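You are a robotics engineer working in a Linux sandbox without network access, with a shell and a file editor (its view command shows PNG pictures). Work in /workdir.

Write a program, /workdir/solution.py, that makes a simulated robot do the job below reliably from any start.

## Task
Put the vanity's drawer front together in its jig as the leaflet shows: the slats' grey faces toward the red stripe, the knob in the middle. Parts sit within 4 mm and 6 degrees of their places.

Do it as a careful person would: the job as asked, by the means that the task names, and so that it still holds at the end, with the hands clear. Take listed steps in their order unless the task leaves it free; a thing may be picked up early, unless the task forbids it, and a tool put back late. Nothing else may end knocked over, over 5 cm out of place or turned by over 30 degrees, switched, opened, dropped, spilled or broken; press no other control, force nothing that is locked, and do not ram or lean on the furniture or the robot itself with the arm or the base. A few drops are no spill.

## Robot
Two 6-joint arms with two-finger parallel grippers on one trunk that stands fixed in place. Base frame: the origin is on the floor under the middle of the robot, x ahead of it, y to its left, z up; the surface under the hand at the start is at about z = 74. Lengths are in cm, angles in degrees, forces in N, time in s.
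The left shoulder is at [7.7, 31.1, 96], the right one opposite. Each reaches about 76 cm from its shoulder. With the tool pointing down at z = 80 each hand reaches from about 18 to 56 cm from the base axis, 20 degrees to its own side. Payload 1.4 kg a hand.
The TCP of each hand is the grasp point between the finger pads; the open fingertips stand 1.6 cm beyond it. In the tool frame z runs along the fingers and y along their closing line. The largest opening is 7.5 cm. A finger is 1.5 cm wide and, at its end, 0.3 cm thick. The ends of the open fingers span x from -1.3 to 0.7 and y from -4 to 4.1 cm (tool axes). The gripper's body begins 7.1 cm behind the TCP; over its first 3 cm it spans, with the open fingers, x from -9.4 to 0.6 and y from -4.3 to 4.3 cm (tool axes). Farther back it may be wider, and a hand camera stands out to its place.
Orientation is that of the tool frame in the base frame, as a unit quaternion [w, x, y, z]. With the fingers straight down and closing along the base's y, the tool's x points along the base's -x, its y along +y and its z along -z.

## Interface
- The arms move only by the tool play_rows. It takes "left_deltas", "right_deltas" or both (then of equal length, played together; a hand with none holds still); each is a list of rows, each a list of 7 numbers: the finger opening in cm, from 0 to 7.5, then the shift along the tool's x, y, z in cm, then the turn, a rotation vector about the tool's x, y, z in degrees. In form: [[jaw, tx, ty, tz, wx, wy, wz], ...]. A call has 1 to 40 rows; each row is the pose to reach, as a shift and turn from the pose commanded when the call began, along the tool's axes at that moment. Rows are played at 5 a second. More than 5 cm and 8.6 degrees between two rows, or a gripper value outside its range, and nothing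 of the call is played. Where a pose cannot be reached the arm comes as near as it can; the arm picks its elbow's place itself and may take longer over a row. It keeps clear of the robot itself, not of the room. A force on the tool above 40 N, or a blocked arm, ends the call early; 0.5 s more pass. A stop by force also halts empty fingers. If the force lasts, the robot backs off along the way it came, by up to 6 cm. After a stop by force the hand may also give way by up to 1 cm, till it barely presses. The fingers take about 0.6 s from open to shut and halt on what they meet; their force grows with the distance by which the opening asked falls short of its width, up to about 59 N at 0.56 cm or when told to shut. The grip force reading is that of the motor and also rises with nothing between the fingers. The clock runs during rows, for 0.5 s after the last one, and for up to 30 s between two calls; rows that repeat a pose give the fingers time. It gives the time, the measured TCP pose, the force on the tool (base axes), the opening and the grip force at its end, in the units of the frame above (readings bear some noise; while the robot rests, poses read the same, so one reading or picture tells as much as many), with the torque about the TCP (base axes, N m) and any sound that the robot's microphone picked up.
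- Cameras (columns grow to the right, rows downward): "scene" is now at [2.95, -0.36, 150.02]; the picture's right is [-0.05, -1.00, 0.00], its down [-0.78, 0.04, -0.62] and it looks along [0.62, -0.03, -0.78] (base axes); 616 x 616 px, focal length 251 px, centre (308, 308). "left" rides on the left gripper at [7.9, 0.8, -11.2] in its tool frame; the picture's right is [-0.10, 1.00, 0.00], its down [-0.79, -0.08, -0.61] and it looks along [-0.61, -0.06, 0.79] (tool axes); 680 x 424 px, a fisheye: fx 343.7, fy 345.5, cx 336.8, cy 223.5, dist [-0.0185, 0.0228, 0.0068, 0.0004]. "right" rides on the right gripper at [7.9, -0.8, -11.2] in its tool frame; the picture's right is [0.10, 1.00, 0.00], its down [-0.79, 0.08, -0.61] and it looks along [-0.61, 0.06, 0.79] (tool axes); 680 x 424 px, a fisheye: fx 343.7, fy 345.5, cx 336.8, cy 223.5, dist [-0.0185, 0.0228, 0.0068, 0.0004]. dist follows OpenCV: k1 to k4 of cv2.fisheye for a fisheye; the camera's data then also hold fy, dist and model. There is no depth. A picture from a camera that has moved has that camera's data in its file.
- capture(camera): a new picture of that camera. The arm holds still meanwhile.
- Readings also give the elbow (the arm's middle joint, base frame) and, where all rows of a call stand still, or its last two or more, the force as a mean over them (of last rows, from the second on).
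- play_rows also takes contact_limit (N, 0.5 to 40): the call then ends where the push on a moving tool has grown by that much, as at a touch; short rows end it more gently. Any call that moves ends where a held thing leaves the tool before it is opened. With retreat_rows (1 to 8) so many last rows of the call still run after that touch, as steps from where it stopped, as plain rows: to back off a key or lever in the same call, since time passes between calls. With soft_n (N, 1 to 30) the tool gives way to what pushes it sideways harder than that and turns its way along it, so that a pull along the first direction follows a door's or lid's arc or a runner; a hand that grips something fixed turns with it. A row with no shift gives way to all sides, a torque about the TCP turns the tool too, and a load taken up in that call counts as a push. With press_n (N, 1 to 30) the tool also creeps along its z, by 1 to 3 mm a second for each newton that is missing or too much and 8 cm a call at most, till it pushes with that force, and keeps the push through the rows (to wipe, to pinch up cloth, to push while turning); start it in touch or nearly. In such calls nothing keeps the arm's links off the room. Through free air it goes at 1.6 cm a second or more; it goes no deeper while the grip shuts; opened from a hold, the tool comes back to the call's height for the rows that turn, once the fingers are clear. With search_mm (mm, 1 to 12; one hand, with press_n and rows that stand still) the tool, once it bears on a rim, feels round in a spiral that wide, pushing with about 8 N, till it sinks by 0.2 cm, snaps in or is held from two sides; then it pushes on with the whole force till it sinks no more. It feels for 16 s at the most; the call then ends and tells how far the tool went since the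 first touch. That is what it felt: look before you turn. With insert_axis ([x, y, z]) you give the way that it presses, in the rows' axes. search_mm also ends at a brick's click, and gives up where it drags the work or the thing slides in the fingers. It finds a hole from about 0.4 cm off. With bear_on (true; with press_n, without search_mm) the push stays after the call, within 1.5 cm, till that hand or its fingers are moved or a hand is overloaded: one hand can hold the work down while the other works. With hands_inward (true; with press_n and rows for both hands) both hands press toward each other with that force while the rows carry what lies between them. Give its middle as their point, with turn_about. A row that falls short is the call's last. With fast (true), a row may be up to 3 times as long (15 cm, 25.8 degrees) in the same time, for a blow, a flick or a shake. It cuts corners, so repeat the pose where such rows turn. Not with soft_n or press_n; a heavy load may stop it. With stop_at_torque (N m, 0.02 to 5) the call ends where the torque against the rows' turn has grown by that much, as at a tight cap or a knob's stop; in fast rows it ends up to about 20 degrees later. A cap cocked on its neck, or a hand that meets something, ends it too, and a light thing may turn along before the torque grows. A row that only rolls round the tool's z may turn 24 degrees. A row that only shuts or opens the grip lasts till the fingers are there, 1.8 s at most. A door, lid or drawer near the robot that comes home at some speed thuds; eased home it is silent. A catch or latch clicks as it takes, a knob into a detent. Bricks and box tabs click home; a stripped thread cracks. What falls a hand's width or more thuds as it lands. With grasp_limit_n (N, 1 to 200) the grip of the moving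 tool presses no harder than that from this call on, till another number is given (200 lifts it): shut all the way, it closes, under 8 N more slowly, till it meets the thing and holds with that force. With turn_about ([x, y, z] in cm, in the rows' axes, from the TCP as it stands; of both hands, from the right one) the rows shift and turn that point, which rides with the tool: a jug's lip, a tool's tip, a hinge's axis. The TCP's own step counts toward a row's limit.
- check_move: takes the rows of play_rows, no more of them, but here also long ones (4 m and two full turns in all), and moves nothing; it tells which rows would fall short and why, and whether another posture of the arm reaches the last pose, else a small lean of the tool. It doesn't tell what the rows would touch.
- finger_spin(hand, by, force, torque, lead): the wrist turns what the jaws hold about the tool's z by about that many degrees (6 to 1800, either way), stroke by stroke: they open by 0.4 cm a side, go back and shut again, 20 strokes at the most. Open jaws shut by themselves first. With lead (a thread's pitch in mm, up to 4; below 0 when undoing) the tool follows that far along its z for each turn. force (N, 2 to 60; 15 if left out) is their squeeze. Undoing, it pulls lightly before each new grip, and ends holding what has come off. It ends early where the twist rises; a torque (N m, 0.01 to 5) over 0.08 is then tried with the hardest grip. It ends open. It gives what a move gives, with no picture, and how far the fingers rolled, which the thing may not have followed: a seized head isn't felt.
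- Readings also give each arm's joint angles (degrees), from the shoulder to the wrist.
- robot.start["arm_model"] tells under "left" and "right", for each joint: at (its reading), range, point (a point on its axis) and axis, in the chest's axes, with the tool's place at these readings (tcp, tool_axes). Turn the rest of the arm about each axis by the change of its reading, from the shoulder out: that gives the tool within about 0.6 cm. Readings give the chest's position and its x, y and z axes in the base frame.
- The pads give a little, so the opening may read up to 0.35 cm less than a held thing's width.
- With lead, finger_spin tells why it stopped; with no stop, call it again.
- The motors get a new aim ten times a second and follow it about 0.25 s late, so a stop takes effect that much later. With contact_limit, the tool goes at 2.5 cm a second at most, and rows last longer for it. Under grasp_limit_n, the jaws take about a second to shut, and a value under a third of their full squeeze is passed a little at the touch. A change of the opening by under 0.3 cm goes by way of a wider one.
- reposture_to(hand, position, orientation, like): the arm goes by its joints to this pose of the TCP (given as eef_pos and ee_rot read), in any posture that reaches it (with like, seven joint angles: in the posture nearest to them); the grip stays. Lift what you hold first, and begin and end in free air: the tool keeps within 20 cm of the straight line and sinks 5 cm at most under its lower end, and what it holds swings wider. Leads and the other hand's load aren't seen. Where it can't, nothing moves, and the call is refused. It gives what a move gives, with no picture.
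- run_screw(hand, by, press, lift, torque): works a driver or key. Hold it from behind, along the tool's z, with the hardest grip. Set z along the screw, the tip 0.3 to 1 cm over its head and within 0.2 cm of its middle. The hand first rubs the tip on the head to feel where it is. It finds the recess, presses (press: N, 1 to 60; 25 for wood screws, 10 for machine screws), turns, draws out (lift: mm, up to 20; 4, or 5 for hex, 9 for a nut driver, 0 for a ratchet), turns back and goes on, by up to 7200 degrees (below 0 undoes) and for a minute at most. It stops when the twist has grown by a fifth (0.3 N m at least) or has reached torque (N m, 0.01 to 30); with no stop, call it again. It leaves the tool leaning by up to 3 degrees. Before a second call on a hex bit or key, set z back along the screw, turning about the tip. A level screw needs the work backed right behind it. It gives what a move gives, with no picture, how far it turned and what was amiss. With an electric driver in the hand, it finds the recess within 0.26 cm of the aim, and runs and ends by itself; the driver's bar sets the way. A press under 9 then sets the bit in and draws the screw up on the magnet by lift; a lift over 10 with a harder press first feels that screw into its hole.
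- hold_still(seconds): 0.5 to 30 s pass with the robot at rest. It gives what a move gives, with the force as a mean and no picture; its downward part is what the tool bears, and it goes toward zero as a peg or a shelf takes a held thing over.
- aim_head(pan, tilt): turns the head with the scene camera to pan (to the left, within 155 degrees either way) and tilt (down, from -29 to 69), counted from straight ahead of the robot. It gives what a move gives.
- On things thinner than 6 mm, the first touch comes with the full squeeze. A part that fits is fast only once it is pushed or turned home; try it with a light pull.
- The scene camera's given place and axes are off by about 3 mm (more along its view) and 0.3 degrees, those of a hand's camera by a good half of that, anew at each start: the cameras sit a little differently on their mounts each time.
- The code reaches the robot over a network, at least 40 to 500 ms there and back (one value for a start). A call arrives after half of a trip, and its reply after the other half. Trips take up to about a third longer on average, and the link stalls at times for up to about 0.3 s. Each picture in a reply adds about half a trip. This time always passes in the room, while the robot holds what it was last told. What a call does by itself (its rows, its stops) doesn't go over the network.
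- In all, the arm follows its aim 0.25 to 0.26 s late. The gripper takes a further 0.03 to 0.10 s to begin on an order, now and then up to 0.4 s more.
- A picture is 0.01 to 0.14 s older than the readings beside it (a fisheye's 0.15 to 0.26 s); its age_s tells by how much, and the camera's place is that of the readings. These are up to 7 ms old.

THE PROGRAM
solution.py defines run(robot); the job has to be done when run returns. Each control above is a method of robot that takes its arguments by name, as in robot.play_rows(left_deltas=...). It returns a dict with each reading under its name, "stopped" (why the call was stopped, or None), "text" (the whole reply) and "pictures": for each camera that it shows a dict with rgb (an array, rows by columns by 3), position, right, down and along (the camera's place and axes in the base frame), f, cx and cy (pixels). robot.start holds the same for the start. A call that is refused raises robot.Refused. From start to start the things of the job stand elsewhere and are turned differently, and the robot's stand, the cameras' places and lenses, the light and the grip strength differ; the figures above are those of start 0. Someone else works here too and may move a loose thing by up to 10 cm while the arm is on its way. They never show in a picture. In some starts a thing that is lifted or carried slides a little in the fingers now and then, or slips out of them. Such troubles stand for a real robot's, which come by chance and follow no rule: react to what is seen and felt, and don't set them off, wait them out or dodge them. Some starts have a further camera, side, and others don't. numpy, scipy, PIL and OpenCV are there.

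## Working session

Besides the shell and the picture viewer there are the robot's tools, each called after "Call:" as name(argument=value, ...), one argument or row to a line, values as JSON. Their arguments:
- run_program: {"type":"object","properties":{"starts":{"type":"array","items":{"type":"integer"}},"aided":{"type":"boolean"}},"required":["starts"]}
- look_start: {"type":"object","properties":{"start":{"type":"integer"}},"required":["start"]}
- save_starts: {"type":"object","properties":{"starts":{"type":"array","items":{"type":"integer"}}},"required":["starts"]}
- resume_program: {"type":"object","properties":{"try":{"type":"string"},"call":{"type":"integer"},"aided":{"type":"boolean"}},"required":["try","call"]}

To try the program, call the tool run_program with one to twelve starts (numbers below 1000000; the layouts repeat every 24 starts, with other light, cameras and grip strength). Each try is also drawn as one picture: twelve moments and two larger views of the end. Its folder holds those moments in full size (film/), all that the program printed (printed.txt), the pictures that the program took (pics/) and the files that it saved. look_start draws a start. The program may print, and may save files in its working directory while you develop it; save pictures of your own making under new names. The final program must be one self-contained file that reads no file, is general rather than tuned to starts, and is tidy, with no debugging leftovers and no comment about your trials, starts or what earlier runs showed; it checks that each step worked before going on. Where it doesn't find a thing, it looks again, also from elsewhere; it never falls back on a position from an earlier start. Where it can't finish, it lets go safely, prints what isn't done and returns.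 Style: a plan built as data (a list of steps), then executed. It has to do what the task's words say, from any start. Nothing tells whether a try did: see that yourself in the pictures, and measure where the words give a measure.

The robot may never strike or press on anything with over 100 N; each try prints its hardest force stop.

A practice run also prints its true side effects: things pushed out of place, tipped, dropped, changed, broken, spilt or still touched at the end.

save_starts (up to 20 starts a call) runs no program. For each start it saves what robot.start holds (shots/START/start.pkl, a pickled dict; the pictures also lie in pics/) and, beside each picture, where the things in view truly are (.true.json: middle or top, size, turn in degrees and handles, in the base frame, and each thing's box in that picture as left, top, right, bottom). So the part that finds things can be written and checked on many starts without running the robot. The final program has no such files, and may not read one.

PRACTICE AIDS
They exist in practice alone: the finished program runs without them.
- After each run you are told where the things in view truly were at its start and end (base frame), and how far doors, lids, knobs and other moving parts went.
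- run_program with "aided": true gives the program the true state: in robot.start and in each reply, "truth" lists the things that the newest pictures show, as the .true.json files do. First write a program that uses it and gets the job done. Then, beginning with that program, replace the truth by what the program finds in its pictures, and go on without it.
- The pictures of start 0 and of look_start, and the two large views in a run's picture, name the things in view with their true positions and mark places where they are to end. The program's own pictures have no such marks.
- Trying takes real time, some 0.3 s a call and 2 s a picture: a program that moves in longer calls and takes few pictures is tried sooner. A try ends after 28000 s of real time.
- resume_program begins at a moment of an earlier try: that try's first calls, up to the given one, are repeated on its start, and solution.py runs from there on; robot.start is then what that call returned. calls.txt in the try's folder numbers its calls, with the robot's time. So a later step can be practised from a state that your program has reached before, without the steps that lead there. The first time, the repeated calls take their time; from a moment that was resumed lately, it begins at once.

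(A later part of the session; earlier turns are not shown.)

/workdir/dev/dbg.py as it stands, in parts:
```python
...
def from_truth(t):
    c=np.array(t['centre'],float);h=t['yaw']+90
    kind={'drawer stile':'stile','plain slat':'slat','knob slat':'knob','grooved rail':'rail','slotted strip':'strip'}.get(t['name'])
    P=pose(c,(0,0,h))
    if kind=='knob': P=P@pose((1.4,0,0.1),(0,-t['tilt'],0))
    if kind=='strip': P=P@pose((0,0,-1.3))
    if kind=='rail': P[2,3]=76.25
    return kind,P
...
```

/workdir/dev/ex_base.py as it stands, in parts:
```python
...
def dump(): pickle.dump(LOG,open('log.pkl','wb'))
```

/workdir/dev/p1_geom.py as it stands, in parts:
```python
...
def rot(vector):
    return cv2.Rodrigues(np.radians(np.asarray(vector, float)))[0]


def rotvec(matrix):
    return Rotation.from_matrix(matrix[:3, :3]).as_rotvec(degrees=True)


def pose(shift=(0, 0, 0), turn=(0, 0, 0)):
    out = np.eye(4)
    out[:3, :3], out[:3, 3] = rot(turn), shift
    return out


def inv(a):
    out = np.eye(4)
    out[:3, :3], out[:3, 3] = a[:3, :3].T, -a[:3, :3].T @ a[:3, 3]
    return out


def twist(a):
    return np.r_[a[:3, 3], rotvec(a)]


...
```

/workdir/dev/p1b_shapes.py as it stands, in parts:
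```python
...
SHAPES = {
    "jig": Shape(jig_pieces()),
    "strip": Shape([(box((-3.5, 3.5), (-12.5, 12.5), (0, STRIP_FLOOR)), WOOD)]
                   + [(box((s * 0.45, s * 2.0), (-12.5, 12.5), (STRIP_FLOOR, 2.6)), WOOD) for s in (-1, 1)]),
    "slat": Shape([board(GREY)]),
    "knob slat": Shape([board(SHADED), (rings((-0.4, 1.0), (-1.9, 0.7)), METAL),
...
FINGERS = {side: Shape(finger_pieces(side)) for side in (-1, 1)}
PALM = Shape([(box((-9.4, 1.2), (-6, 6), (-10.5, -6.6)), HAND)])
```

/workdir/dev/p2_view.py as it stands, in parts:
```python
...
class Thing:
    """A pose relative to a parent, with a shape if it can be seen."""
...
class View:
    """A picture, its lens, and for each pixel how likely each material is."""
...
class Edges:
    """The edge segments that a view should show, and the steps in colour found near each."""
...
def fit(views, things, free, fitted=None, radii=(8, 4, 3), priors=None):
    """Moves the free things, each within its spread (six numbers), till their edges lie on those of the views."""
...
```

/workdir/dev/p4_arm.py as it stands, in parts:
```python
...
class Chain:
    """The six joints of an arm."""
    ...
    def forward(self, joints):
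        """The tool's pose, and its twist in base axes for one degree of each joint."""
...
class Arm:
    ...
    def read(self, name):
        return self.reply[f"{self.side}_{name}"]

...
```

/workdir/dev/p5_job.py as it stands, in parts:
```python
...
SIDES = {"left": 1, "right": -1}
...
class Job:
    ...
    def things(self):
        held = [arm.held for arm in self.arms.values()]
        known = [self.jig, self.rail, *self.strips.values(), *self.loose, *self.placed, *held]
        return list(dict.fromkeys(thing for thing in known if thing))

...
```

```bash
cd /workdir; cat dev/x_log.py dev/x_cal.py dev/load.py dev/dbg.py dev/scan.py dev/resid.py dev/show.sh dev/mont.py; ls runs runs/012*; ls shots | head -50
```

```text
# ---- development hooks
import pickle, time, sys, traceback
np.set_printoptions(precision=2,suppress=True,linewidth=220)
_LOG=open('log.txt','w',buffering=1);_N=[0];_JOB=[None];_T0=time.time()
def _log(*a): print(*a,file=_LOG)
def _overlay(view,things,fitted,scale=1.5,gain=1.3):
    im=cv2.resize(np.clip(view.rgb*gain,0,255).astype(np.uint8),None,fx=scale,fy=scale,interpolation=cv2.INTER_CUBIC)
    e=Edges(view,things,fitted or things,3)
    ok=((np.abs(e.shift)<1.6)&(e.strength>.1)).any(1)
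    for m,n,o in zip(e.middle,e.normal,ok):
        t=np.array([-n[1],n[0]])*(2.0 if view.dist is not None else 1)
        a=((m-t+.5)*scale-.5)*16;b=((m+t+.5)*scale-.5)*16
        cv2.line(im,tuple(int(x) for x in a),tuple(int(x) for x in b),(0,255,255) if o else (255,0,255),1,cv2.LINE_AA,4)
    if view.dist is not None: im=im[::-1,::-1]
    return np.ascontiguousarray(im[...,::-1])
_fit=fit
def fit(views,things,free,fitted=None,radii=(8,4,3),priors=None):
    before={t:t.local.copy() for t in free}
    s=_fit(views,things,free,fitted,radii,priors)
    _N[0]+=1;job=_JOB[0]
    _log(f'  fit#{_N[0]} r{radii[0]}',' '.join(f'{t.name}:{v:.2f}' for t,v in s.items() if fitted is None or t in fitted))
    for t in free:
        extra=''
        if t.shape and job and job.jig and t is not job.jig and (t.parent is job.jig or t.parent in [a.tool for a in job.arms.values()]): extra=f' in jig {twist(job.in_jig(t))}'
        elif t.shape: extra=f' at {twist(t.world)}'
        _log('     ',t.name or 'tool',twist(inv(before[t])@t.local),extra)
    for k,v in enumerate(views):
        if v.dist is not None: cv2.imwrite(f'fit_{_N[0]:03d}{"abc"[k]}.jpg',_overlay(v,things,fitted),[1,88])
    return s
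_play=Arm.play
_CALLS=[0]
def _play2(self,path,**o):
    r=_play(self,path,**o);job=_JOB[0]
    want=self.chain.forward(path[-1])[0]
    held=f' held {twist(job.in_jig(self.held))}' if self.held else ''
    _log(f' {self.side} {sys._getframe(1).f_code.co_name}<{sys._getframe(2).f_code.co_name} n{len(path)} t{self.reply["t"]} at {self.tool.world[:3,3]} err {self.tool.world[:3,3]-want[:3,3]} F{self.read("wrist_force")} w{self.read("width")}{held}',r or '')
    if r or 'short' in self.reply['text'] or 'sound' in self.reply['text']: _log('   TEXT',[l for l in self.reply['text'].splitlines() if not l.startswith(('left_','right_','chest','head','t:'))])
    return r
Arm.play=_play2
_view=Arm.view
_CAPS={'left':0,'right':0,'scene':0}
def _view2(self):
    _CAPS[self.side]+=1
    cap=self.robot.capture
    class R:
        def capture(s,**k):
            r=cap(**k)
            tr=r.get('truth')
            if tr:
                tr=tr if isinstance(tr,list) else tr.get('things',tr)
                _log('   truth',' | '.join(f"{t['name'].split()[0][:2]}{t['name'].split()[-1][:3]} {t['centre']} y{t['yaw']+90:.0f} t{t['tilt']}" for t in tr if 'centre' in t and t['name']!='leaflet' and (t['centre'][2]>80.5 or t['tilt']>4)))
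            return r
    robot,self.robot=self.robot,R()
    try: return _view(self)
    finally: self.robot=robot
Arm.view=_view2
def _wrap(name):
    f=getattr(Job,name)
    def g(self,*a,**k):
        _JOB[0]=self
        _log(f'== {name}',[x[:3] if isinstance(x,tuple) else x for x in a if isinstance(x,(str,tuple,float))],f'{time.time()-_T0:.0f}s')
        try: return f(self,*a,**k)
        except Trouble as t: _log('!! TROUBLE in',name,t);raise
    setattr(Job,name,g)
for _n in ('survey','calibrate','do','pick','pick_rail','release','check','enter','cap','recover','mend'):
    if hasattr(Job,_n): _wrap(_n)
_rough=roughness
def roughness(view,slat):
    r=_rough(view,slat);_log('   rough',round(float(r),3),round(slat.local[1,3],1));return r
_KEYS={id(v):k for k,v in {**SHAPES,**FINGERS,'palm':PALM}.items()}
class _P(pickle.Pickler):
    def persistent_id(self,o):
        if isinstance(o,type) and globals().get(o.__name__) is o and o.__name__ in('Job','Arm','Chain','Thing'): return ('cls',o.__name__)
        if isinstance(o,Shape): return ('shape',_KEYS[id(o)])
        if o is _JOB[0].robot or (isinstance(o,np.ndarray) and o.size>50000) or (callable(o) and not isinstance(o,type) and getattr(o,'__qualname__','').startswith(('Job.','_wrap'))): return ('none',0)
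def _dump(name,job,*args):
    with open(f'state_{_N[0]+1:03d}_{name}.pkl','wb') as f: _P(f).dump((job,args,dict(_CAPS)))
_evid=evidence
def evidence(*a):
    r=_evid(*a);_log('      evidence',round(float(r),1));return r
_watch=Job.watch_held
def _watch2(self,arm,*a):
    _dump('watch',self,arm,*a)
    try: return _watch(self,arm,*a)
    finally: _log('      kept',arm.held.name,f' in jig {twist(self.in_jig(arm.held))}')
Job.watch_held=_watch2
import pickle
def run(robot):
    job=Job(robot); job.survey(); rec=[]
    tr=robot.start['truth']; tr=tr if isinstance(tr,list) else tr['things']
    blocks=[]
    for t in tr:
        if t['name'] in('slotted strip','grooved rail'):
            P=pose((*t['centre'][:2],74),(0,0,t['yaw']+90))
            blocks.append(Thing(Shape([(box((-4,4),(-13,13),(0,11 if 'strip' in t['name'] else 5)),WOOD)]),P))
    blocks.append(job.jig)
    rng=np.random.default_rng(1)
    for side,arm in job.arms.items():
        s=SIDES[side]; job.calibrate(arm); n=0
        while n<30:
            p=np.array([rng.uniform(32,56),-5+s*rng.uniform(-3,42),rng.uniform(80,98)])
            h=rng.uniform(-35,35) if side=='left' or n%5 else rng.uniform(60,100)
            G=tool_pose(p,h,rng.uniform(20,55))@pose(turn=(rng.uniform(-5,5),0,0))
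            cam=apply(G,CAMERA_BODY)
            if cam[2]<80 or min(b.distance(q) for b in blocks for q in(p,cam,(p+cam)/2))<5.5 or not arm.reaches(G): continue
            C=G@arm.camera.local
            seen=0
            for b in blocks:
                l=apply(inv(C),apply(b.world,[(0,-10,1),(0,10,1),(0,0,1)]))
                seen+=((np.abs(np.degrees(np.arctan2(l[:,0],l[:,2])))<50)&(np.abs(np.degrees(np.arctan2(l[:,1],l[:,2])))<30)).sum()*(1 if b.shape.high[2]!=5 else .5)
            if seen<5: continue
            try: job.rise(arm,G,settle=True)
            except Trouble as t: print(t); continue
            r=robot.capture(camera=side); n+=1
            rec.append(dict(side=side,pic=r['pictures'][side],read=arm.read_pose(),joints=arm.joints-arm.offsets,belief=arm.tool.world,cam=arm.camera.local))
        job.rest(arm)
    pickle.dump(dict(rec=rec,truth=tr,model=robot.start['arm_model'],chest=(robot.start['chest position'],robot.start['chest axes']),jig=job.jig.world),open('cal.pkl','wb'))
import glob,pickle,json,time,sys
for f in sorted(glob.glob('/workdir/dev/p[0-9]*.py')): exec(compile(open(f).read(),f,'exec'))
exec(open('/workdir/dev/dbg.py').read().replace("'knob'","'knob slat'").replace("'rail'","'top rail'"))
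def overlay(view,things,scale=2,crop=None,fitted=None,gain=1.4,flip=True):
    im=cv2.resize(np.clip(view.rgb*gain,0,255).astype(np.uint8),None,fx=scale,fy=scale,interpolation=cv2.INTER_CUBIC)
    e=Edges(view,things,fitted or things,3)
    ok=((np.abs(e.shift)<1.6)&(e.strength>.1)).any(1)
    for m,n,o in zip(e.middle,e.normal,ok):
        t=np.array([-n[1],n[0]])*(2.0 if view.dist is not None else 1)
        a=((m-t+.5)*scale-.5)*16;b=((m+t+.5)*scale-.5)*16
        cv2.line(im,tuple(a.astype(int)),tuple(b.astype(int)),(0,255,255) if o else (255,0,255),1,cv2.LINE_AA,4)
    if crop: im=im[crop[1]*scale:crop[3]*scale,crop[0]*scale:crop[2]*scale]
    if flip and view.dist is not None: im=im[::-1,::-1]
    return np.ascontiguousarray(im)
def tile(ims,out,cols=2):
    h=max(i.shape[0] for i in ims);w=max(i.shape[1] for i in ims)
    W=np.zeros((h*((len(ims)+cols-1)//cols),w*cols,3),np.uint8)
    for k,i in enumerate(ims): W[k//cols*h:k//cols*h+i.shape[0],k%cols*w:k%cols*w+i.shape[1]]=i
    cv2.imwrite(out,W[...,::-1])
def from_truth(t):
    c=np.array(t['centre'],float);h=t['yaw']+90
    kind={'drawer stile':'stile','plain slat':'slat','knob slat':'knob','grooved rail':'rail','slotted strip':'strip'}.get(t['name'])
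    P=pose(c,(0,0,h))
    if kind=='knob': P=P@pose((1.4,0,0.1),(0,-t['tilt'],0))
    if kind=='strip': P=P@pose((0,0,-1.3))
    if kind=='rail': P[2,3]=76.25
    return kind,P
np.set_printoptions(precision=2,suppress=True,linewidth=200)
import sys,re,glob,numpy as np
for d in sorted(glob.glob(sys.argv[1])):
    L=open(d+'/log.txt').read().splitlines(); step='';out=[];fit='';ent={}
    for l in L:
        if l.startswith('== do'): step=re.search(r"\(\'(.*?)\', \'(.*?)\', (.*?)\)",l); step=f'{step[1]}{step[3]}'
        m=re.match(r'  fit#(\d+) r(\d+) (.*)',l)
        if m:
            fit=m[1]
            if m[2]=='24' and 'jig' in m[3] and len(m[3].split())>1 and 'knob' not in step: out.append(f'{step} wide#{fit} {m[3].split()[-1]}')
        m=re.match(r'      ([a-z ]+) \[(.*?)\]\s+(in jig|at) ',l)
        if m and step:
            v=np.array(m[2].split(),float)
            lim=(0.25,1.8) if m[3]=='in jig' else (1.2,4.5)
            if (np.abs(v[:3]).max()>lim[0] or np.abs(v[3:]).max()>lim[1]) and ('knob' not in step or len(sys.argv)>2): out.append(f'{step} #{fit} {m[1]} {v}')
        if 'ease<enter' in l: ent[step]=ent.get(step,0)+1
        if 'TROUBLE' in l or 'TEXT' in l: out.append(step+' '+l[:150])
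    print(d,{k:v for k,v in ent.items() if v>(2 if 'knob' in k else 1)})
    for o in out: print('   ',o)
# believed pose of the held part after each look, against the truth
import sys,re,glob,numpy as np
np.set_printoptions(precision=2,suppress=True,linewidth=200)
allr={}
for d in sorted(glob.glob(sys.argv[1])):
    L=open(d+'/log.txt').read().splitlines(); truth=[];step='';out=[];last=None;holding=False
    def flush():
        global last
        if last:
            n,name,r=last; allr.setdefault(name,[]).append(r)
            if np.abs(r[:3]).max()>0.27 or abs(r[3])>2: out.append(f'{step} #{n} {r}')
        last=None
    for l in L:
        if l.startswith('== do'): step=re.search(r"\(\'(.*?)\', \'(.*?)\', (.*?)\)",l); name=step[1]; step=f'{step[1]}{step[3]}'
        if re.match(r' (left|right) ',l): flush(); holding=' held ' in l
        if l.startswith('   truth'): truth=[(m[1],np.array(eval(m[2])),float(m[3]),float(m[4])) for m in re.finditer(r'(\w+) (\[.*?\]) y(\S+) t(\S+)',l)]
        m=re.match(r'  fit#(\d+)',l)
        if m: n=m[1]
        m=re.match(r'\s+(?:kept )?([a-z ]+) (?:\[(.*?)\])?\s+in jig \[(.*?)\]',l)
        if m and holding and truth:
            v=np.array(m[3].split(),float); c=v[:3]+(48,-5,74)
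            if 'knob' in m[1]:
                p=np.radians(v[4]); c=c+(-1.4*np.cos(p),-1.4*np.radians(v[5]),1.4*np.sin(p))
            if 'stile' in m[1]: c=c+(0,0,0.05)
            t=min(truth,key=lambda t:np.linalg.norm(t[1]-c))
            last=(n,name,np.r_[c-t[1],np.hypot(v[3],v[4])-t[3],v[5]-t[2]])
    flush()
    print(d)
    for o in out: print('   ',o)
for k,r in allr.items(): print(k,len(r),'median',np.median(r,0),'sd',np.std(r,0))
#!/bin/bash
# show.sh run step-regex [n]
awk -v pat="== do.*$2" '$0~/^== do/{f=($0~pat)} f' $1/log.txt | sed -e 's/drsti[^|]*|\?//g; s/plsla \[48[^|]*82.9[^|]*|\?//g; s/knsla \[46[^|]*82.9[^|]*|\?//g; s/stile:[0-9.]* //g; s/\( slat:[0-9.]*\)\{2,\}//; s/  */ /g' | grep -v -E '^ truth *$' | uniq | cut -c1-170 | head -${3:-60}
import sys
from PIL import Image, ImageDraw
def mont(files,out,cols=2,scale=1.0,rot=True):
    ims=[]
    for f in files:
        im=Image.open(f).convert('RGB')
        if rot and im.size==(680,424): im=im.rotate(180)
        im=im.resize((int(im.width*scale),int(im.height*scale)),Image.LANCZOS)
        ImageDraw.Draw(im).text((3,3),f.split('/')[-1],fill=(255,255,0))
        ims.append(im)
    w=max(i.width for i in ims);h=max(i.height for i in ims)
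    W=Image.new('RGB',(w*cols,h*((len(ims)+cols-1)//cols)))
    for i,im in enumerate(ims): W.paste(im,((i%cols)*w,(i//cols)*h))
    W.save(out)
if __name__=='__main__':
    mont(sys.argv[4:],sys.argv[1],int(sys.argv[2]),float(sys.argv[3]))
runs:
004_start0
005_start0
006_start0
007_start10
007_start11
007_start3
007_start5
007_start8
007_start9
008_start0
009_start0
009_start10
009_start13
009_start4
010_start13
010_start24
010_start28
010_start34
010_start36
010_start42
011_start13
011_start24
011_start29
011_start30
011_start31
011_start34
011_start44
011_start47
012_start29
012_start31
012_start44
012_start47

runs/012_start29:
calls.txt
film
film.png
pics
printed.txt
solution.py

runs/012_start31:
cal.pkl
calls.txt
film
film.png
pics
printed.txt
solution.py

runs/012_start44:
cal.pkl
calls.txt
film
film.png
pics
printed.txt
solution.py

runs/012_start47:
cal.pkl
calls.txt
film
film.png
pics
printed.txt
solution.py
0
1
10
11
12
13
14
15
16
17
18
19
2
20
21
22
23
3
4
5
6
7
8
9
```

```bash
cd /workdir; cat > dev/t_cal.py <<'EOF'
exec(open('/workdir/dev/load.py').read())
d=pickle.load(open('runs/012_start31/cal.pkl','rb'))
print(d['truth'])
print(d['model'])
print(twist(d['jig']))
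EOF
python3 dev/t_cal.py; ls runs/012_start31/pics | head; cat runs/012_start29/printed.txt
```

```text
[{'name': 'drawer stile', 'centre': [43.4, 16.0, 80.1], 'size': [3.8, 2.0, 9.8], 'yaw': -95.0, 'tilt': 0, 'foot_top_z': [75.2, 85.0]}, {'name': 'plain slat', 'centre': [44.0, 22.5, 80.1], 'size': [3.2, 0.8, 9.8], 'yaw': -95.0, 'tilt': 0, 'foot_top_z': [75.2, 85.0]}, {'name': 'plain slat', 'centre': [45.1, 35.1, 80.1], 'size': [3.2, 0.8, 9.8], 'yaw': -95.0, 'tilt': 0, 'foot_top_z': [75.2, 85.0]}, {'name': 'knob slat', 'centre': [43.0, 29.1, 80.0], 'size': [3.2, 3.6, 9.8], 'yaw': -95.0, 'tilt': 2, 'foot_top_z': [75.1, 85.0]}, {'name': 'plain slat', 'centre': [51.4, -26.9, 80.1], 'size': [3.2, 0.8, 9.8], 'yaw': -83.0, 'tilt': 0, 'foot_top_z': [75.2, 85.0]}, {'name': 'plain slat', 'centre': [53.1, -40.8, 80.1], 'size': [3.2, 0.8, 9.8], 'yaw': -83.0, 'tilt': 0, 'foot_top_z': [75.2, 85.0]}, {'name': 'drawer stile', 'centre': [52.2, -33.9, 80.1], 'size': [3.8, 2.0, 9.8], 'yaw': -83.0, 'tilt': 0, 'foot_top_z': [75.2, 85.0]}, {'name': 'grooved rail', 'centre': [37.9, -25.9, 76.2], 'size': [23.8, 2.0, 4.5], 'yaw': -90.0, 'tilt': 0, 'foot_top_z': [74.0, 78.5]}, {'name': 'slotted strip', 'centre': [44.2, 25.5, 75.3], 'size': [25.0, 7.0, 2.6], 'yaw': -95.0, 'tilt': 0, 'foot_top_z': [74.0, 76.6]}, {'name': 'slotted strip', 'centre': [52.5, -35.9, 75.3], 'size': [25.0, 7.0, 2.6], 'yaw': -83.0, 'tilt': 0, 'foot_top_z': [74.0, 76.6]}]
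{'left': {'at': [-29.96, 4.46, 0.0, 100.21, 74.97, 90.86, -29.97], 'range': [[-148.0, 173.0], [-88.0, 118.0], [0.0, 0.0], [2.0, 175.0], [-88.0, 88.0], [2.0, 178.0], [-118.0, 118.0]], 'point': [[6.0, 30.0, -4.09], [7.73, 31.0, 0.0], [7.73, 31.0, 0.0], [9.51, 32.02, 26.32], [31.36, 44.62, 25.92], [34.82, 46.62, 18.55], [31.39, 44.7, 14.99]], 'axis': [[0.0, 0.0, -1.0], [-0.4994, 0.8663, 0.0], [0.0, 0.0, 0.0], [-0.4994, 0.8663, 0.0], [-0.4994, 0.8663, 0.0], [0.8663, 0.4994, 0.0064], [0.0019, -0.0161, 0.9999]], 'slides': [False, False, False, False, False, False, False], 'tcp': [26.97, 44.91, 1.9], 'tool_axes': [[-1.0, 0.0001, 0.0019], [0.0001, 0.9999, 0.0161], [-0.0019, 0.0161, -0.9999]]}, 'right': {'at': [-36.28, 4.31, 0.0, 100.46, 74.89, 90.94, -36.2], 'range': [[-148.0, 173.0], [-88.0, 118.0], [0.0, 0.0], [2.0, 175.0], [-88.0, 88.0], [2.0, 178.0], [-118.0, 118.0]], 'point': [[6.0, -30.0, -4.09], [7.61, -31.18, 0.0], [7.61, -31.18, 0.0], [9.21, -32.36, 26.33], [29.55, -47.28, 25.88], [32.76, -49.65, 18.5], [29.56, -47.37, 14.95]], 'axis': [[0.0, 0.0, 1.0], [0.5917, 0.8061, 0.0], [0.0, 0.0, 0.0], [0.5917, 0.8061, 0.0], [0.5917, 0.8061, 0.0], [-0.8061, 0.5917, -0.0058], [-0.0051, -0.0167, -0.9998]], 'slides': [False, False, False, False, False, False, False], 'tcp': [25.09, -47.58, 1.87], 'tool_axes': [[-1.0, 0.0016, 0.0051], [0.0015, 0.9999, -0.0167], [-0.0051, -0.0167, -0.9998]]}}
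[48.   -5.33 74.   -0.    0.    0.  ]
000_left.json
000_left.png
000_right.json
000_right.png
000_scene.json
000_scene.png
001_scene.json
001_scene.png
004_left.json
004_left.png
Traceback (most recent call last):
  File "solution.py", line 1095, in run
    try: job.rise(arm,G,settle=True)
         ~~~~~~~~^^^^^^^^^^^^^^^^^^^
  File "solution.py", line 744, in rise
    arm.go(*over, goal, **options)
    ~~~~~~^^^^^^^^^^^^^^^^^^^^^^^^
  File "solution.py", line 639, in go
    stopped = self.play(path + list(path[-1] + np.outer(self.FADING if settle else [0], self.SHAKE)))
  File "solution.py", line 598, in play
    self.update(self.robot.play_rows(**{f"{self.side}_deltas": rows}, **options))
                ~~~~~~~~~~~~~~~~~~~~^^^^^^^^^^^^^^^^^^^^^^^^^^^^^^^^^^^^^^^^^^^^
Refused: row 1 steps farther than a row can; nothing moved
```

View /workdir/start0/pics/000_scene.png

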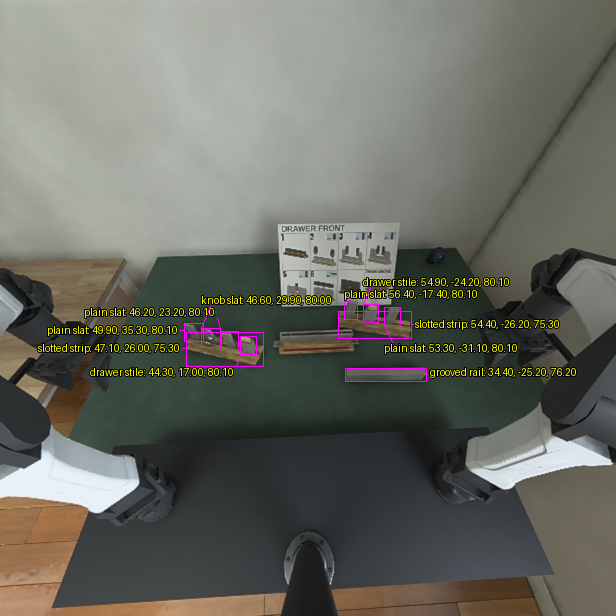

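```bash
cd /workdir; cat > dev/t_cal.py <<'EOF'
exec(open('/workdir/dev/load.py').read())
st=sys.argv[1]
d=pickle.load(open(f'runs/012_start{st}/cal.pkl','rb'))
jig=Thing(SHAPES['jig'],pose((48,-5,74)),name='jig'); things=[jig]
for t in d['truth']:
    if 'centre' not in t or t['name']=='leaflet': continue
    k,P=from_truth(t)
    if k: things.append(Thing(SHAPES[k],P,name=k))
chest=pose(d['chest'][0],rotvec(np.transpose(d['chest'][1])))
out=[];ims=[]
for i,r in enumerate(d['rec']):
    tool=Thing(local=r['belief']); cam=Thing(local=r['cam'],parent=tool)
    bl=[Thing(s,pose((0,k*3.75,0)),tool) for k,s in FINGERS.items()]+[Thing(PALM,parent=tool)]
    v=View(r['pic'],cam,bl)
    best=None
    eye=cam.world
    for turn in [(0,0,0),(2,0,0),(-2,0,0),(0,2,0),(0,-2,0)]:
        tool.local=eye@pose(turn=turn)@inv(eye)@r['belief']
        s=fit([v],things,{tool:[1.0]*3+[2.5]*3},radii=(24,10,5,3),priors={tool:r['belief']})
        e=Edges(v,things,things,3)
        ev=e.trust@np.log(1+(e.strength*np.exp(-.5*(e.shift/.9)**2)).sum(1)/.05)
        sup=(e.trust*((np.abs(e.shift)<1.6)&(e.strength>.1)).any(1)).sum()/e.trust.sum()
        if best is None or ev>best[0]: best=(ev,sup,tool.local.copy(),e.trust.sum())
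        if sup>0.72: break
    tool.local=best[2]
    print(i,r['side'],f'ev {best[0]:.0f} sup {best[1]:.2f} n {best[3]:.0f}',twist(inv(r['belief'])@tool.local),'vs read',twist(inv(r['read'])@tool.local))
    out.append(dict(side=r['side'],read=r['read'],joints=r['joints'],true=tool.local,cam=r['cam'],sup=best[1],n=best[3],belief=r['belief']))
pickle.dump(dict(rec=out,model=d['model'],chest=chest),open(f'dev/calfit{st}.pkl','wb'))
EOF
(OMP_NUM_THREADS=1 python3 dev/t_cal.py 31 > /tmp/c31.txt; OMP_NUM_THREADS=1 python3 dev/t_cal.py 47 > /tmp/c47.txt) & OMP_NUM_THREADS=1 python3 dev/t_cal.py 44 > /tmp/c44.txt; wait; cat /tmp/c31.txt
```

```text
0 left ev 902 sup 0.97 n 342 [ 0.78  0.47  0.01  0.31 -0.21  0.47] vs read [0.43 0.5  0.67 0.12 2.53 1.39]
1 left ev 759 sup 0.96 n 296 [ 1.02 -0.02  0.25  0.32 -0.46  0.36] vs read [0.35 0.23 0.61 1.3  1.87 0.47]
2 left ev 562 sup 0.96 n 215 [ 0.22  0.   -0.34 -0.11 -0.18  0.46] vs read [0.51 0.47 0.66 0.79 2.37 0.86]
3 left ev 842 sup 0.98 n 327 [ 0.53  0.76  0.02  0.28 -0.16  0.34] vs read [ 0.31  0.68  0.82 -0.27  2.6   1.42]
4 left ev 930 sup 0.97 n 362 [ 0.53  0.91  0.05  0.48 -0.14  0.4 ] vs read [ 0.42  0.62  0.93 -0.24  2.4   2.19]
5 left ev 1120 sup 0.97 n 424 [ 0.36  0.89  0.28  0.24 -0.03  0.31] vs read [ 0.11  0.74  0.8  -1.16  2.47  1.39]
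6 left ev 852 sup 0.93 n 368 [0.17 1.09 0.06 0.36 0.07 0.38] vs read [ 0.14  0.84  0.94 -0.98  2.52  1.89]
7 left ev 647 sup 0.97 n 266 [ 0.26  0.94  0.17  0.42 -0.25  0.21] vs read [ 0.08  0.64  0.84 -0.76  2.36  1.54]
8 left ev 677 sup 0.91 n 300 [ 0.32  1.1  -0.18  0.63 -0.02  0.5 ] vs read [0.67 0.82 1.12 0.28 2.5  2.48]
9 left ev 631 sup 0.98 n 229 [ 0.29  0.11 -0.07 -0.3  -0.18  0.39] vs read [0.47 0.46 0.83 0.05 2.63 1.12]
10 left ev 903 sup 0.96 n 346 [ 0.75 -0.07  0.28  0.45 -0.57  0.43] vs read [0.21 0.11 0.52 1.25 1.97 0.7 ]
11 left ev 1020 sup 0.97 n 398 [ 0.35  0.9   0.13  0.51 -0.    0.23] vs read [ 0.22  0.69  0.89 -0.56  2.57  1.76]
12 left ev 1012 sup 0.97 n 392 [ 0.61  0.5   0.12  0.36 -0.26  0.4 ] vs read [0.19 0.47 0.59 0.02 2.52 1.05]
13 left ev 849 sup 0.97 n 326 [ 0.77  0.19  0.04  0.2  -0.4   0.34] vs read [0.35 0.33 0.6  0.73 2.29 0.92]
14 left ev 712 sup 0.91 n 301 [ 0.3   1.05  0.24  0.5  -0.51  0.1 ] vs read [ 0.2   0.62  0.99 -0.55  2.02  1.86]
15 left ev 420 sup 0.93 n 171 [-0.2  -0.68  0.08  0.45 -0.4   0.07] vs read [ 0.02 -0.11  0.65  2.36  0.99 -0.35]
16 left ev 956 sup 0.97 n 383 [0.24 1.05 0.16 0.37 0.09 0.31] vs read [ 0.14  0.82  0.91 -1.02  2.55  1.7 ]
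17 left ev 650 sup 0.98 n 256 [0.01 0.97 0.39 0.4  0.02 0.17] vs read [-0.04  0.62  0.93 -1.43  2.25  1.82]
18 left ev 945 sup 0.97 n 369 [ 0.73  0.73  0.22  0.55 -0.23  0.27] vs read [0.33 0.49 0.79 0.06 2.46 1.66]
19 left ev 505 sup 0.98 n 189 [ 0.44  0.42 -0.18 -0.01  0.23  0.29] vs read [0.38 0.74 0.75 0.2  2.99 0.77]
20 left ev 1002 sup 0.96 n 386 [ 0.67  0.35  0.49  0.43 -0.44  0.3 ] vs read [0.18 0.3  0.53 0.4  2.41 1.03]
21 left ev 857 sup 0.96 n 327 [ 0.39  0.34 -0.1   0.13 -0.28  0.24] vs read [0.22 0.52 0.65 0.01 2.53 0.98]
22 left ev 1001 sup 0.97 n 374 [ 0.66  0.37  0.12  0.27 -0.23  0.43] vs read [ 0.35  0.41  0.65 -0.07  2.54  1.33]
23 left ev 1084 sup 0.97 n 411 [0.08 0.87 0.28 0.32 0.01 0.17] vs read [-0.02  0.76  0.88 -1.54  2.24  1.45]
24 left ev 728 sup 0.96 n 279 [ 1.05 -0.11  0.34  0.63 -0.5   0.32] vs read [0.38 0.12 0.65 1.42 1.89 0.54]
25 left ev 925 sup 0.97 n 348 [ 0.28  0.97  0.53  0.53 -0.    0.12] vs read [ 0.08  0.66  0.77 -1.34  2.13  1.73]
26 left ev 543 sup 0.94 n 215 [ 0.02 -0.59 -0.1   0.14 -0.54  0.29] vs read [ 0.13 -0.01  0.48  1.93  1.04 -0.02]
27 left ev 404 sup 0.96 n 165 [ 0.45 -0.48  0.38  0.13 -0.21  0.05] vs read [-0.16 -0.06  0.45  2.02  1.41 -0.24]
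28 left ev 848 sup 0.97 n 320 [ 0.55  0.76  0.12  0.01 -0.03  0.29] vs read [ 0.33  0.77  0.87 -0.56  2.71  1.29]
29 left ev 660 sup 0.92 n 292 [ 0.82 -0.24  0.33  0.57 -0.6   0.22] vs read [0.1  0.02 0.67 1.69 1.6  0.14]
30 right ev 563 sup 0.97 n 220 [-0.01 -0.2   0.07  0.39  0.19 -0.43] vs read [ 0.38  0.2  -0.37 -0.4   1.01  1.87]
31 right ev 557 sup 0.95 n 229 [ 0.28  0.14 -0.15 -0.31  0.08 -0.25] vs read [ 0.53 -0.31 -0.33  0.62  1.39  1.41]
32 right ev 843 sup 0.97 n 319 [-0.12  0.28  0.02 -0.21 -0.19 -0.04] vs read [ 0.2  -0.03 -0.28  0.5   1.15  1.8 ]
33 right ev 693 sup 0.90 n 292 [ 0.07  0.43 -0.18 -0.39  0.09  0.04] vs read [ 0.3   0.05 -0.25  0.54  1.4   1.78]
34 right ev 707 sup 0.97 n 272 [-0.13  0.23  0.06  0.04 -0.32 -0.22] vs read [ 0.36 -0.02 -0.33  0.37  1.08  1.77]
35 right ev 323 sup 0.81 n 155 [-0.46 -0.35  0.21  0.15  0.05 -0.5 ] vs read [ 0.09  0.12 -0.28 -0.63  0.88  1.77]
36 right ev 983 sup 0.96 n 382 [ 0.22  0.05 -0.   -0.37 -0.12 -0.31] vs read [ 0.14 -0.48 -0.17  1.13  0.46  1.04]
37 right ev 734 sup 0.95 n 286 [ 0.1   0.08 -0.02 -0.05 -0.1  -0.27] vs read [ 0.45 -0.32 -0.33  0.73  1.24  1.47]
38 right ev 470 sup 0.87 n 218 [-0.4   0.25  0.14  0.08 -0.29 -0.18] vs read [ 0.22  0.15 -0.31  0.08  1.07  1.92]
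39 right ev 784 sup 0.94 n 319 [ 0.34  0.03 -0.1  -0.34 -0.18 -0.21] vs read [ 0.48 -0.46 -0.25  0.91  0.92  1.15]
40 right ev 466 sup 0.98 n 180 [ 0.14 -0.21  0.04  0.34  0.25 -0.65] vs read [ 0.31  0.19 -0.39 -0.29  0.79  1.85]
41 right ev 669 sup 0.96 n 263 [ 0.13  0.27 -0.17 -0.55 -0.18  0.01] vs read [ 0.27 -0.19 -0.24  0.64  0.99  1.39]
42 right ev 537 sup 0.94 n 231 [ 0.33 -0.02 -0.38 -0.36  0.19 -0.17] vs read [ 0.52 -0.47 -0.38  0.77  1.4   1.35]
43 right ev 662 sup 0.98 n 254 [ 0.02  0.4  -0.04 -0.53 -0.28 -0.09] vs read [ 0.12 -0.03 -0.23  0.7   0.73  1.42]
44 right ev 659 sup 0.94 n 272 [-0.21  0.34  0.31 -0.41 -0.17  0.27] vs read [ 0.12  0.31 -0.05 -0.28  0.92  2.72]
45 right ev 475 sup 0.95 n 196 [ 0.03  0.03  0.1  -0.04 -0.22 -0.39] vs read [ 0.28  0.18 -0.35 -0.13  0.64  2.18]
46 right ev 990 sup 0.96 n 375 [ 0.45  0.02 -0.07 -0.72 -0.36 -0.14] vs read [ 0.11 -0.59 -0.09  0.84 -0.33  0.78]
47 right ev 879 sup 0.97 n 352 [ 0.28 -0.08 -0.1  -0.56 -0.06 -0.28] vs read [ 0.02 -0.57 -0.12  1.03  0.13  0.78]
48 right ev 783 sup 0.96 n 325 [ 0.11  0.23 -0.15 -0.44  0.01 -0.09] vs read [ 0.36 -0.12 -0.29  0.41  1.3   1.79]
49 right ev 857 sup 0.95 n 353 [ 0.38 -0.03 -0.13 -0.46 -0.02 -0.13] vs read [ 0.1  -0.52 -0.04  1.1   0.11  0.65]
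50 right ev 505 sup 0.98 n 192 [ 0.19  0.   -0.03  0.07  0.15 -0.4 ] vs read [ 0.68 -0.17 -0.38  0.19  1.58  1.54]
51 right ev 707 sup 0.96 n 264 [ 0.17  0.25 -0.11 -0.74  0.02 -0.33] vs read [ 0.07 -0.24 -0.22  0.77  0.59  1.05]
52 right ev 869 sup 0.97 n 335 [ 0.1   0.09 -0.04 -0.27 -0.16 -0.11] vs read [ 0.16 -0.39 -0.18  1.07  0.76  1.24]
53 right ev 690 sup 0.98 n 262 [ 0.27 -0.04  0.03 -0.55 -0.1  -0.19] vs read [-0.24 -0.47  0.05  0.95 -0.45  0.79]
54 right ev 933 sup 0.97 n 353 [-0.06  0.19  0.04 -0.25 -0.33 -0.15] vs read [ 0.16 -0.26 -0.24  0.8   0.83  1.43]
55 right ev 491 sup 0.94 n 205 [-0.01 -0.32  0.13 -0.14  0.18 -0.55] vs read [ 0.05  0.02 -0.28 -0.6   0.6   2.03]
56 right ev 954 sup 0.94 n 389 [ 0.4  -0.09 -0.2  -0.6  -0.05 -0.26] vs read [ 0.26 -0.6  -0.15  0.93  0.39  0.54]
57 right ev 805 sup 0.97 n 311 [-0.24  0.19  0.08 -0.11 -0.32 -0.2 ] vs read [ 0.21  0.13 -0.29 -0.1   1.04  1.91]
58 right ev 811 sup 0.98 n 307 [ 0.01  0.18  0.08  0.2  -0.42 -0.29] vs read [ 0.46  0.02 -0.32  0.52  0.94  1.77]
59 right ev 750 sup 0.90 n 307 [-0.39  0.31  0.21 -0.08 -0.64 -0.05] vs read [ 0.21  0.26 -0.23 -0.1   0.73  2.01]
```

```bash
cd /workdir; cat > dev/t_cal2.py <<'EOF'
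exec(open('/workdir/dev/load.py').read())
from scipy.optimize import least_squares
def models(ch):
    fk=lambda q:ch.forward(q)[0]
    def tw(p): return pose(p[:3],p[3:6])
    def about(R,p): # rotation about TCP in base axes
        o=R.copy(); o[:3,:3]=rot(p[3:6])@R[:3,:3]; o[:3,3]+=p[:3]; return o
    def grav(q):
        T,J=ch.forward(q); return J[2]/np.radians(1)/30
    return {
     'joint':(6,lambda q,p:fk(q+p)),
     'tool':(6,lambda q,p:fk(q)@tw(p)),
     'baseTCP':(6,lambda q,p:about(fk(q),p)),
     'joint+tool':(12,lambda q,p:fk(q+p[:6])@tw(p[6:])),
     'baseTCP+tool':(12,lambda q,p:about(fk(q),p[:6])@tw(p[6:])),
     'joint+tool+grav':(18,lambda q,p:fk(q+p[:6]+p[12:18]*grav(q))@tw(p[6:12])),
     'joint+tool+base':(18,lambda q,p:tw(p[12:18])@fk(q+p[:6])@tw(p[6:12])),
     'joint+tool+scale':(18,lambda q,p:fk(q+p[:6]+p[12:18]*(q-(0,30,90,30,90,0))/50)@tw(p[6:12])),
     'joint+tool+grav+scale':(24,lambda q,p:fk(q+p[:6]+p[12:18]*grav(q)+p[18:24]*(q-(0,30,90,30,90,0))/50)@tw(p[6:12])),
    }
if __name__=='__main__':
  for st in (31,44,47):
    d=pickle.load(open(f'dev/calfit{st}.pkl','rb'))
    for side in SIDES:
        ch=Chain(d['model'][side],d['chest'])
        rec=[r for r in d['rec'] if r['side']==side and r['sup']>0.8]
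        print(st,side,len(rec))
        for name,(n,f) in models(ch).items():
            def res(p): return np.r_[np.concatenate([twist(inv(f(r['joints'],p))@r['true'])*(1,1,1,.4,.4,.4) for r in rec]),0.01*p]
            s=least_squares(res,np.zeros(n))
            e=s.fun[:-n].reshape(-1,6)/(1,1,1,.4,.4,.4)
            print(f'   {name:24s}',np.sqrt((e**2).mean(0)),s.x if name in('joint+tool','joint+tool+grav') else '')
EOF
python3 dev/t_cal2.py
```

```text
31 left 30
   joint                    [0.22 0.25 0.19 0.28 0.19 0.16] 
   tool                     [0.18 0.28 0.16 1.07 0.47 0.67] 
   baseTCP                  [0.16 0.3  0.17 0.69 0.51 0.55] 
   joint+tool               [0.12 0.11 0.09 0.21 0.17 0.13] [-0.75  0.89 -0.98  2.47 -1.69 -0.65 -0.37  0.19  0.62 -0.04 -0.21  0.64]
   baseTCP+tool             [0.16 0.24 0.17 0.63 0.45 0.53] 
   joint+tool+grav          [0.09 0.1  0.08 0.22 0.2  0.11] [-0.71  0.43 -0.9   2.22 -1.81 -0.64 -0.33  0.25  0.74 -0.19 -0.23  0.62 -0.   -0.25  0.2  -1.65  0.21 -2.44]
   joint+tool+base          [0.04 0.04 0.04 0.1  0.16 0.1 ] 
   joint+tool+scale         [0.1  0.08 0.08 0.22 0.19 0.15] 
   joint+tool+grav+scale    [0.07 0.08 0.08 0.21 0.17 0.15] 
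31 right 30
   joint                    [0.16 0.18 0.1  0.17 0.22 0.19] 
   tool                     [0.19 0.28 0.11 0.52 0.48 0.49] 
   baseTCP                  [0.15 0.23 0.1  0.46 0.57 0.44] 
   joint+tool               [0.13 0.15 0.08 0.15 0.2  0.19] [-0.06  0.09 -0.02  0.89  0.52  0.7  -0.05 -0.11 -0.22  0.09  0.12  0.71]
   baseTCP+tool             [0.14 0.23 0.08 0.32 0.34 0.39] 
   joint+tool+grav          [0.13 0.13 0.08 0.15 0.17 0.15] [-0.07 -0.03 -0.23  0.85  0.57  0.71 -0.06 -0.08 -0.15  0.02 -0.04  0.72  0.   -0.04 -0.1  -1.35 -0.38 -4.6 ]
   joint+tool+base          [0.06 0.06 0.04 0.14 0.14 0.13] 
   joint+tool+scale         [0.1  0.07 0.07 0.14 0.17 0.23] 
   joint+tool+grav+scale    [0.11 0.07 0.07 0.13 0.18 0.22] 
44 left 30
   joint                    [0.15 0.16 0.18 0.14 0.24 0.18] 
   tool                     [0.11 0.08 0.11 0.21 0.38 0.21] 
   baseTCP                  [0.09 0.13 0.11 0.15 0.19 0.18] 
   joint+tool               [0.08 0.07 0.11 0.15 0.16 0.15] [-0.02 -0.13  0.41 -0.88 -0.59  0.2   0.37 -0.09 -0.3  -0.08 -0.28 -0.19]
   baseTCP+tool             [0.09 0.08 0.11 0.15 0.19 0.14] 
   joint+tool+grav          [0.07 0.06 0.09 0.11 0.15 0.12] [-0.06 -1.59  1.41 -0.89 -0.63  0.17  0.39 -0.14 -0.14 -0.18 -0.29 -0.16 -0.   -0.85  0.87 -0.81 -0.76 -0.06]
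   joint+tool+base          [0.05 0.04 0.05 0.09 0.15 0.06] 
   joint+tool+scale         [0.07 0.05 0.08 0.14 0.15 0.12] 
   joint+tool+grav+scale    [0.07 0.06 0.08 0.12 0.15 0.1 ] 
44 right 30
   joint                    [0.23 0.18 0.17 0.13 0.3  0.15] 
   tool                     [0.19 0.16 0.14 0.89 0.56 0.58] 
   baseTCP                  [0.18 0.2  0.17 0.53 0.57 0.34] 
   joint+tool               [0.14 0.14 0.12 0.12 0.25 0.12] [-0.29 -0.77  0.97 -1.55 -0.97  0.93  0.24  0.09 -0.21  0.11 -0.28  0.94]
   baseTCP+tool             [0.19 0.15 0.14 0.41 0.4  0.25] 
   joint+tool+grav          [0.11 0.13 0.12 0.14 0.26 0.12] [-0.29 -1.73  1.43 -1.41 -1.02  0.93  0.27  0.07 -0.13  0.15 -0.31  0.92 -0.   -0.71  0.52 -0.29 -0.44 -1.67]
   joint+tool+base          [0.05 0.05 0.06 0.11 0.14 0.08] 
   joint+tool+scale         [0.09 0.08 0.12 0.19 0.25 0.08] 
   joint+tool+grav+scale    [0.09 0.08 0.12 0.19 0.24 0.09] 
47 left 30
   joint                    [0.2  0.22 0.15 0.24 0.28 0.19] 
   tool                     [0.39 0.48 0.21 1.46 0.53 0.99] 
   baseTCP                  [0.15 0.44 0.29 0.87 0.41 0.83] 
   joint+tool               [0.21 0.22 0.1  0.17 0.19 0.18] [-1.32  0.97 -0.59  3.22 -1.3  -0.11  0.07  0.03  0.33  0.36 -0.02  0.13]
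   baseTCP+tool             [0.15 0.45 0.25 0.83 0.42 0.8 ] 
   joint+tool+grav          [0.15 0.19 0.09 0.21 0.29 0.1 ] [-1.18  0.78 -1.28  2.83 -1.76 -0.08  0.09  0.29  0.56 -0.16 -0.31  0.07 -0.   -0.04 -0.25 -3.33 -0.27 -4.8 ]
   joint+tool+base          [0.03 0.04 0.04 0.12 0.12 0.09] 
   joint+tool+scale         [0.17 0.13 0.08 0.21 0.32 0.26] 
   joint+tool+grav+scale    [0.15 0.13 0.1  0.18 0.3  0.21] 
47 right 30
   joint                    [0.34 0.33 0.27 0.25 0.21 0.2 ] 
   tool                     [0.23 0.34 0.14 1.19 0.64 0.81] 
   baseTCP                  [0.27 0.38 0.16 0.75 0.59 0.63] 
   joint+tool               [0.15 0.24 0.14 0.14 0.2  0.19] [ 0.22  0.83 -0.94  2.13  0.64 -0.52 -0.34 -0.19  0.48  0.25 -0.16 -0.52]
   baseTCP+tool             [0.23 0.33 0.16 0.67 0.51 0.57] 
   joint+tool+grav          [0.14 0.23 0.14 0.14 0.22 0.15] [ 0.2   0.86 -1.45  1.99  0.75 -0.52 -0.39 -0.14  0.5   0.14 -0.32 -0.51  0.    0.03 -0.45 -1.19 -0.13  3.31]
   joint+tool+base          [0.04 0.05 0.06 0.11 0.12 0.13] 
   joint+tool+scale         [0.08 0.11 0.08 0.15 0.25 0.36] 
   joint+tool+grav+scale    [0.08 0.1  0.08 0.13 0.23 0.35] 
```

```bash
cd /workdir; cat > dev/t_cal3.py <<'EOF'
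exec(open('/workdir/dev/load.py').read())
from scipy.optimize import least_squares
def tw(p): return pose(p[:3],p[3:6])
for st in (31,44,47):
    d=pickle.load(open(f'dev/calfit{st}.pkl','rb'))
    for side in SIDES:
        ch=Chain(d['model'][side],d['chest'])
        S=pose(ch.points[0])
        fk=lambda q:ch.forward(q)[0]
        rec=[r for r in d['rec'] if r['side']==side and r['sup']>0.8]
        C=rec[0]['cam']
        grav=lambda q: ch.forward(q)[1][2]/np.radians(1)/30
        ms={'jtb':(18,lambda q,p:S@tw(p[12:18])@inv(S)@fk(q+p[:6])@C@tw(p[6:12])@inv(C)),
            'jtb shift':(15,lambda q,p:pose(p[12:15])@fk(q+p[:6])@C@tw(p[6:12])@inv(C)),
            'jtbg':(24,lambda q,p:S@tw(p[12:18])@inv(S)@fk(q+p[:6]+p[18:]*grav(q)*(0,1,1,1,1,0))@C@tw(p[6:12])@inv(C)),
            'jtbg shift':(21,lambda q,p:pose(p[12:15])@fk(q+p[:6]+p[15:]*grav(q)*(0,1,1,1,1,0))@C@tw(p[6:12])@inv(C))}
        print(st,side,len(rec))
        for name,(n,f) in ms.items():
            def res(p): return np.r_[np.concatenate([twist(inv(f(r['joints'],p))@r['true'])*(1,1,1,.4,.4,.4) for r in rec]),0.05*p]
            s=least_squares(res,np.zeros(n))
            e=s.fun[:-n].reshape(-1,6)/(1,1,1,.4,.4,.4)
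            print(f'   {name:10s}',np.sqrt((e**2).mean(0)),*[s.x[i:i+6] for i in range(0,n,6)])
EOF
python3 dev/t_cal3.py
```

```text
31 left 30
   jtb        [0.04 0.04 0.04 0.1  0.16 0.1 ] [-0.17  1.14 -0.37  2.06 -1.97 -0.35] [ 0.06  0.01  0.35  0.38 -0.13  0.32] [ 0.68  0.27 -0.27  0.05 -1.13  0.17]
   jtb shift  [0.07 0.07 0.09 0.2  0.17 0.14] [-0.35  0.56 -0.54  2.4  -1.74 -0.48] [ 0.05 -0.15  0.38 -0.25 -0.04  0.56] [ 0.64  0.22 -0.1 ]
   jtbg       [0.03 0.04 0.03 0.09 0.14 0.1 ] [-0.16  0.58 -0.14  2.11 -1.93 -0.34] [ 0.05  0.01  0.35  0.36 -0.11  0.33] [ 0.75  0.24 -0.33 -0.   -1.18  0.16] [ 0.   -0.34  0.11 -0.17 -0.74  0.  ]
   jtbg shift [0.07 0.06 0.09 0.18 0.14 0.13] [-0.31 -0.51  0.32  2.33 -1.74 -0.47] [ 0.06 -0.16  0.35 -0.19 -0.    0.57] [ 0.75  0.16 -0.27  0.   -0.56  0.82] [-1.33  0.17  0.  ]
31 right 30
   jtb        [0.06 0.06 0.04 0.14 0.14 0.13] [0.15 0.2  0.67 0.62 0.41 0.93] [ 0.2   0.28 -0.35  0.42 -0.69  0.59] [ 0.55 -0.22 -0.13  0.02 -0.8   0.15]
   jtb shift  [0.08 0.06 0.06 0.16 0.2  0.19] [ 0.31 -0.49  0.71  0.78  0.51  0.87] [ 0.22  0.21 -0.36  0.12 -0.75  0.47] [ 0.58 -0.2  -0.04]
   jtbg       [0.05 0.05 0.04 0.13 0.13 0.1 ] [ 0.15 -0.51  0.91  0.74  0.4   0.93] [ 0.2   0.21 -0.3   0.27 -0.71  0.57] [ 0.58 -0.21 -0.16  0.03 -0.8   0.15] [-0.   -0.48  0.31 -0.83 -0.85  0.  ]
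   jtbg shift [0.07 0.05 0.06 0.14 0.18 0.16] [ 0.32 -1.2   0.96  0.86  0.52  0.88] [ 0.22  0.15 -0.31  0.04 -0.76  0.47] [ 0.59 -0.2  -0.1   0.   -0.49  0.39] [-1.04 -0.32  0.  ]
44 left 30
   jtb        [0.05 0.04 0.05 0.09 0.15 0.06] [-0.13  0.96 -0.18 -0.97 -0.89  0.21] [-0.13 -0.01 -0.26  0.17  0.02 -0.21] [-0.48  0.12 -0.08  0.03 -0.96  0.13]
   jtb shift  [0.07 0.06 0.09 0.14 0.15 0.14] [-0.25  0.32 -0.15 -0.85 -0.58  0.11] [-0.15 -0.16 -0.23 -0.22  0.04 -0.06] [-0.48  0.07  0.1 ]
   jtbg       [0.05 0.04 0.03 0.07 0.13 0.06] [-0.12  0.11  0.02 -0.88 -0.92  0.21] [-0.14 -0.04 -0.22  0.08  0.1  -0.15] [-0.4   0.07 -0.14  0.01 -0.99  0.12] [ 0.   -0.45  0.   -0.17 -1.06  0.  ]
   jtbg shift [0.07 0.05 0.08 0.12 0.14 0.11] [-0.24 -0.87  0.46 -0.82 -0.68  0.1 ] [-0.15 -0.2  -0.2  -0.25  0.16  0.04] [-0.4   0.02 -0.03  0.   -0.61  0.46] [-0.88 -0.46  0.  ]
44 right 30
   jtb        [0.05 0.05 0.06 0.11 0.14 0.08] [-0.09  0.43  0.29 -1.73 -1.16  1.14] [ 0.26 -0.13  0.03  0.04 -0.63  0.89] [-0.56 -0.31  0.07 -0.29 -0.78 -0.09]
   jtb shift  [0.09 0.06 0.1  0.11 0.26 0.12] [-0.12 -0.17  0.29 -1.52 -1.01  1.03] [ 0.31 -0.15  0.02 -0.22 -0.8   0.61] [-0.52 -0.33  0.13]
   jtbg       [0.05 0.05 0.05 0.11 0.13 0.07] [-0.1  -0.    0.45 -1.67 -1.17  1.13] [ 0.26 -0.18  0.07 -0.05 -0.63  0.87] [-0.55 -0.3   0.06 -0.29 -0.79 -0.1 ] [ 0.   -0.3   0.19 -0.53 -0.53  0.  ]
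   jtbg shift [0.09 0.05 0.1  0.11 0.24 0.12] [-0.14 -0.48  0.25 -1.54 -1.    1.03] [ 0.31 -0.23  0.08 -0.29 -0.78  0.61] [-0.54 -0.32  0.19 -0.   -0.25  0.01] [-0.56 -0.25  0.  ]
47 left 30
   jtb        [0.03 0.04 0.04 0.12 0.12 0.09] [-0.32  0.56  0.59  2.85 -1.64  0.33] [-0.03 -0.12 -0.56  0.31  0.01 -0.4 ] [ 1.34  0.13 -0.34  0.36 -0.88  0.32]
   jtb shift  [0.09 0.06 0.1  0.16 0.17 0.2 ] [-0.59  0.09  0.46  3.18 -1.34  0.2 ] [-0.09 -0.17 -0.52 -0.13  0.15 -0.12] [ 1.31  0.16 -0.36]
   jtbg       [0.03 0.04 0.03 0.08 0.09 0.07] [-0.32 -0.32  0.83  3.1  -1.65  0.33] [-0.03 -0.11 -0.54  0.25  0.09 -0.34] [ 1.4   0.1  -0.51  0.3  -0.95  0.32] [ 0.   -0.48  0.19 -0.2  -0.99  0.  ]
   jtbg shift [0.08 0.05 0.09 0.13 0.15 0.16] [-0.56 -1.42  1.67  3.22 -1.41  0.2 ] [-0.07 -0.21 -0.5  -0.15  0.26 -0.04] [ 1.4   0.09 -0.66 -0.   -0.75  1.3 ] [-2.11 -0.3   0.  ]
47 right 30
   jtb        [0.04 0.05 0.06 0.11 0.12 0.13] [ 0.13  0.53  0.52  1.48  0.67 -0.48] [-0.14 -0.01  0.11  0.11  0.17 -0.44] [ 0.92  0.1  -0.03 -0.01 -0.75  0.13]
   jtb shift  [0.05 0.05 0.07 0.13 0.19 0.19] [ 0.28 -0.04  0.56  1.56  0.7  -0.51] [-0.11 -0.14  0.13 -0.19  0.08 -0.55] [0.95 0.09 0.16]
   jtbg       [0.03 0.04 0.04 0.12 0.1  0.11] [ 0.12 -0.11  0.59  1.55  0.66 -0.49] [-0.14 -0.07  0.16 -0.    0.18 -0.44] [ 0.94  0.11 -0.03 -0.   -0.73  0.12] [ 0.   -0.46  0.12 -0.6  -0.57  0.  ]
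   jtbg shift [0.04 0.05 0.05 0.13 0.18 0.16] [ 0.26 -0.71  0.64  1.6   0.72 -0.51] [-0.1  -0.18  0.18 -0.25  0.11 -0.54] [ 0.95  0.1   0.13  0.   -0.49  0.15] [-0.78 -0.25  0.  ]
```

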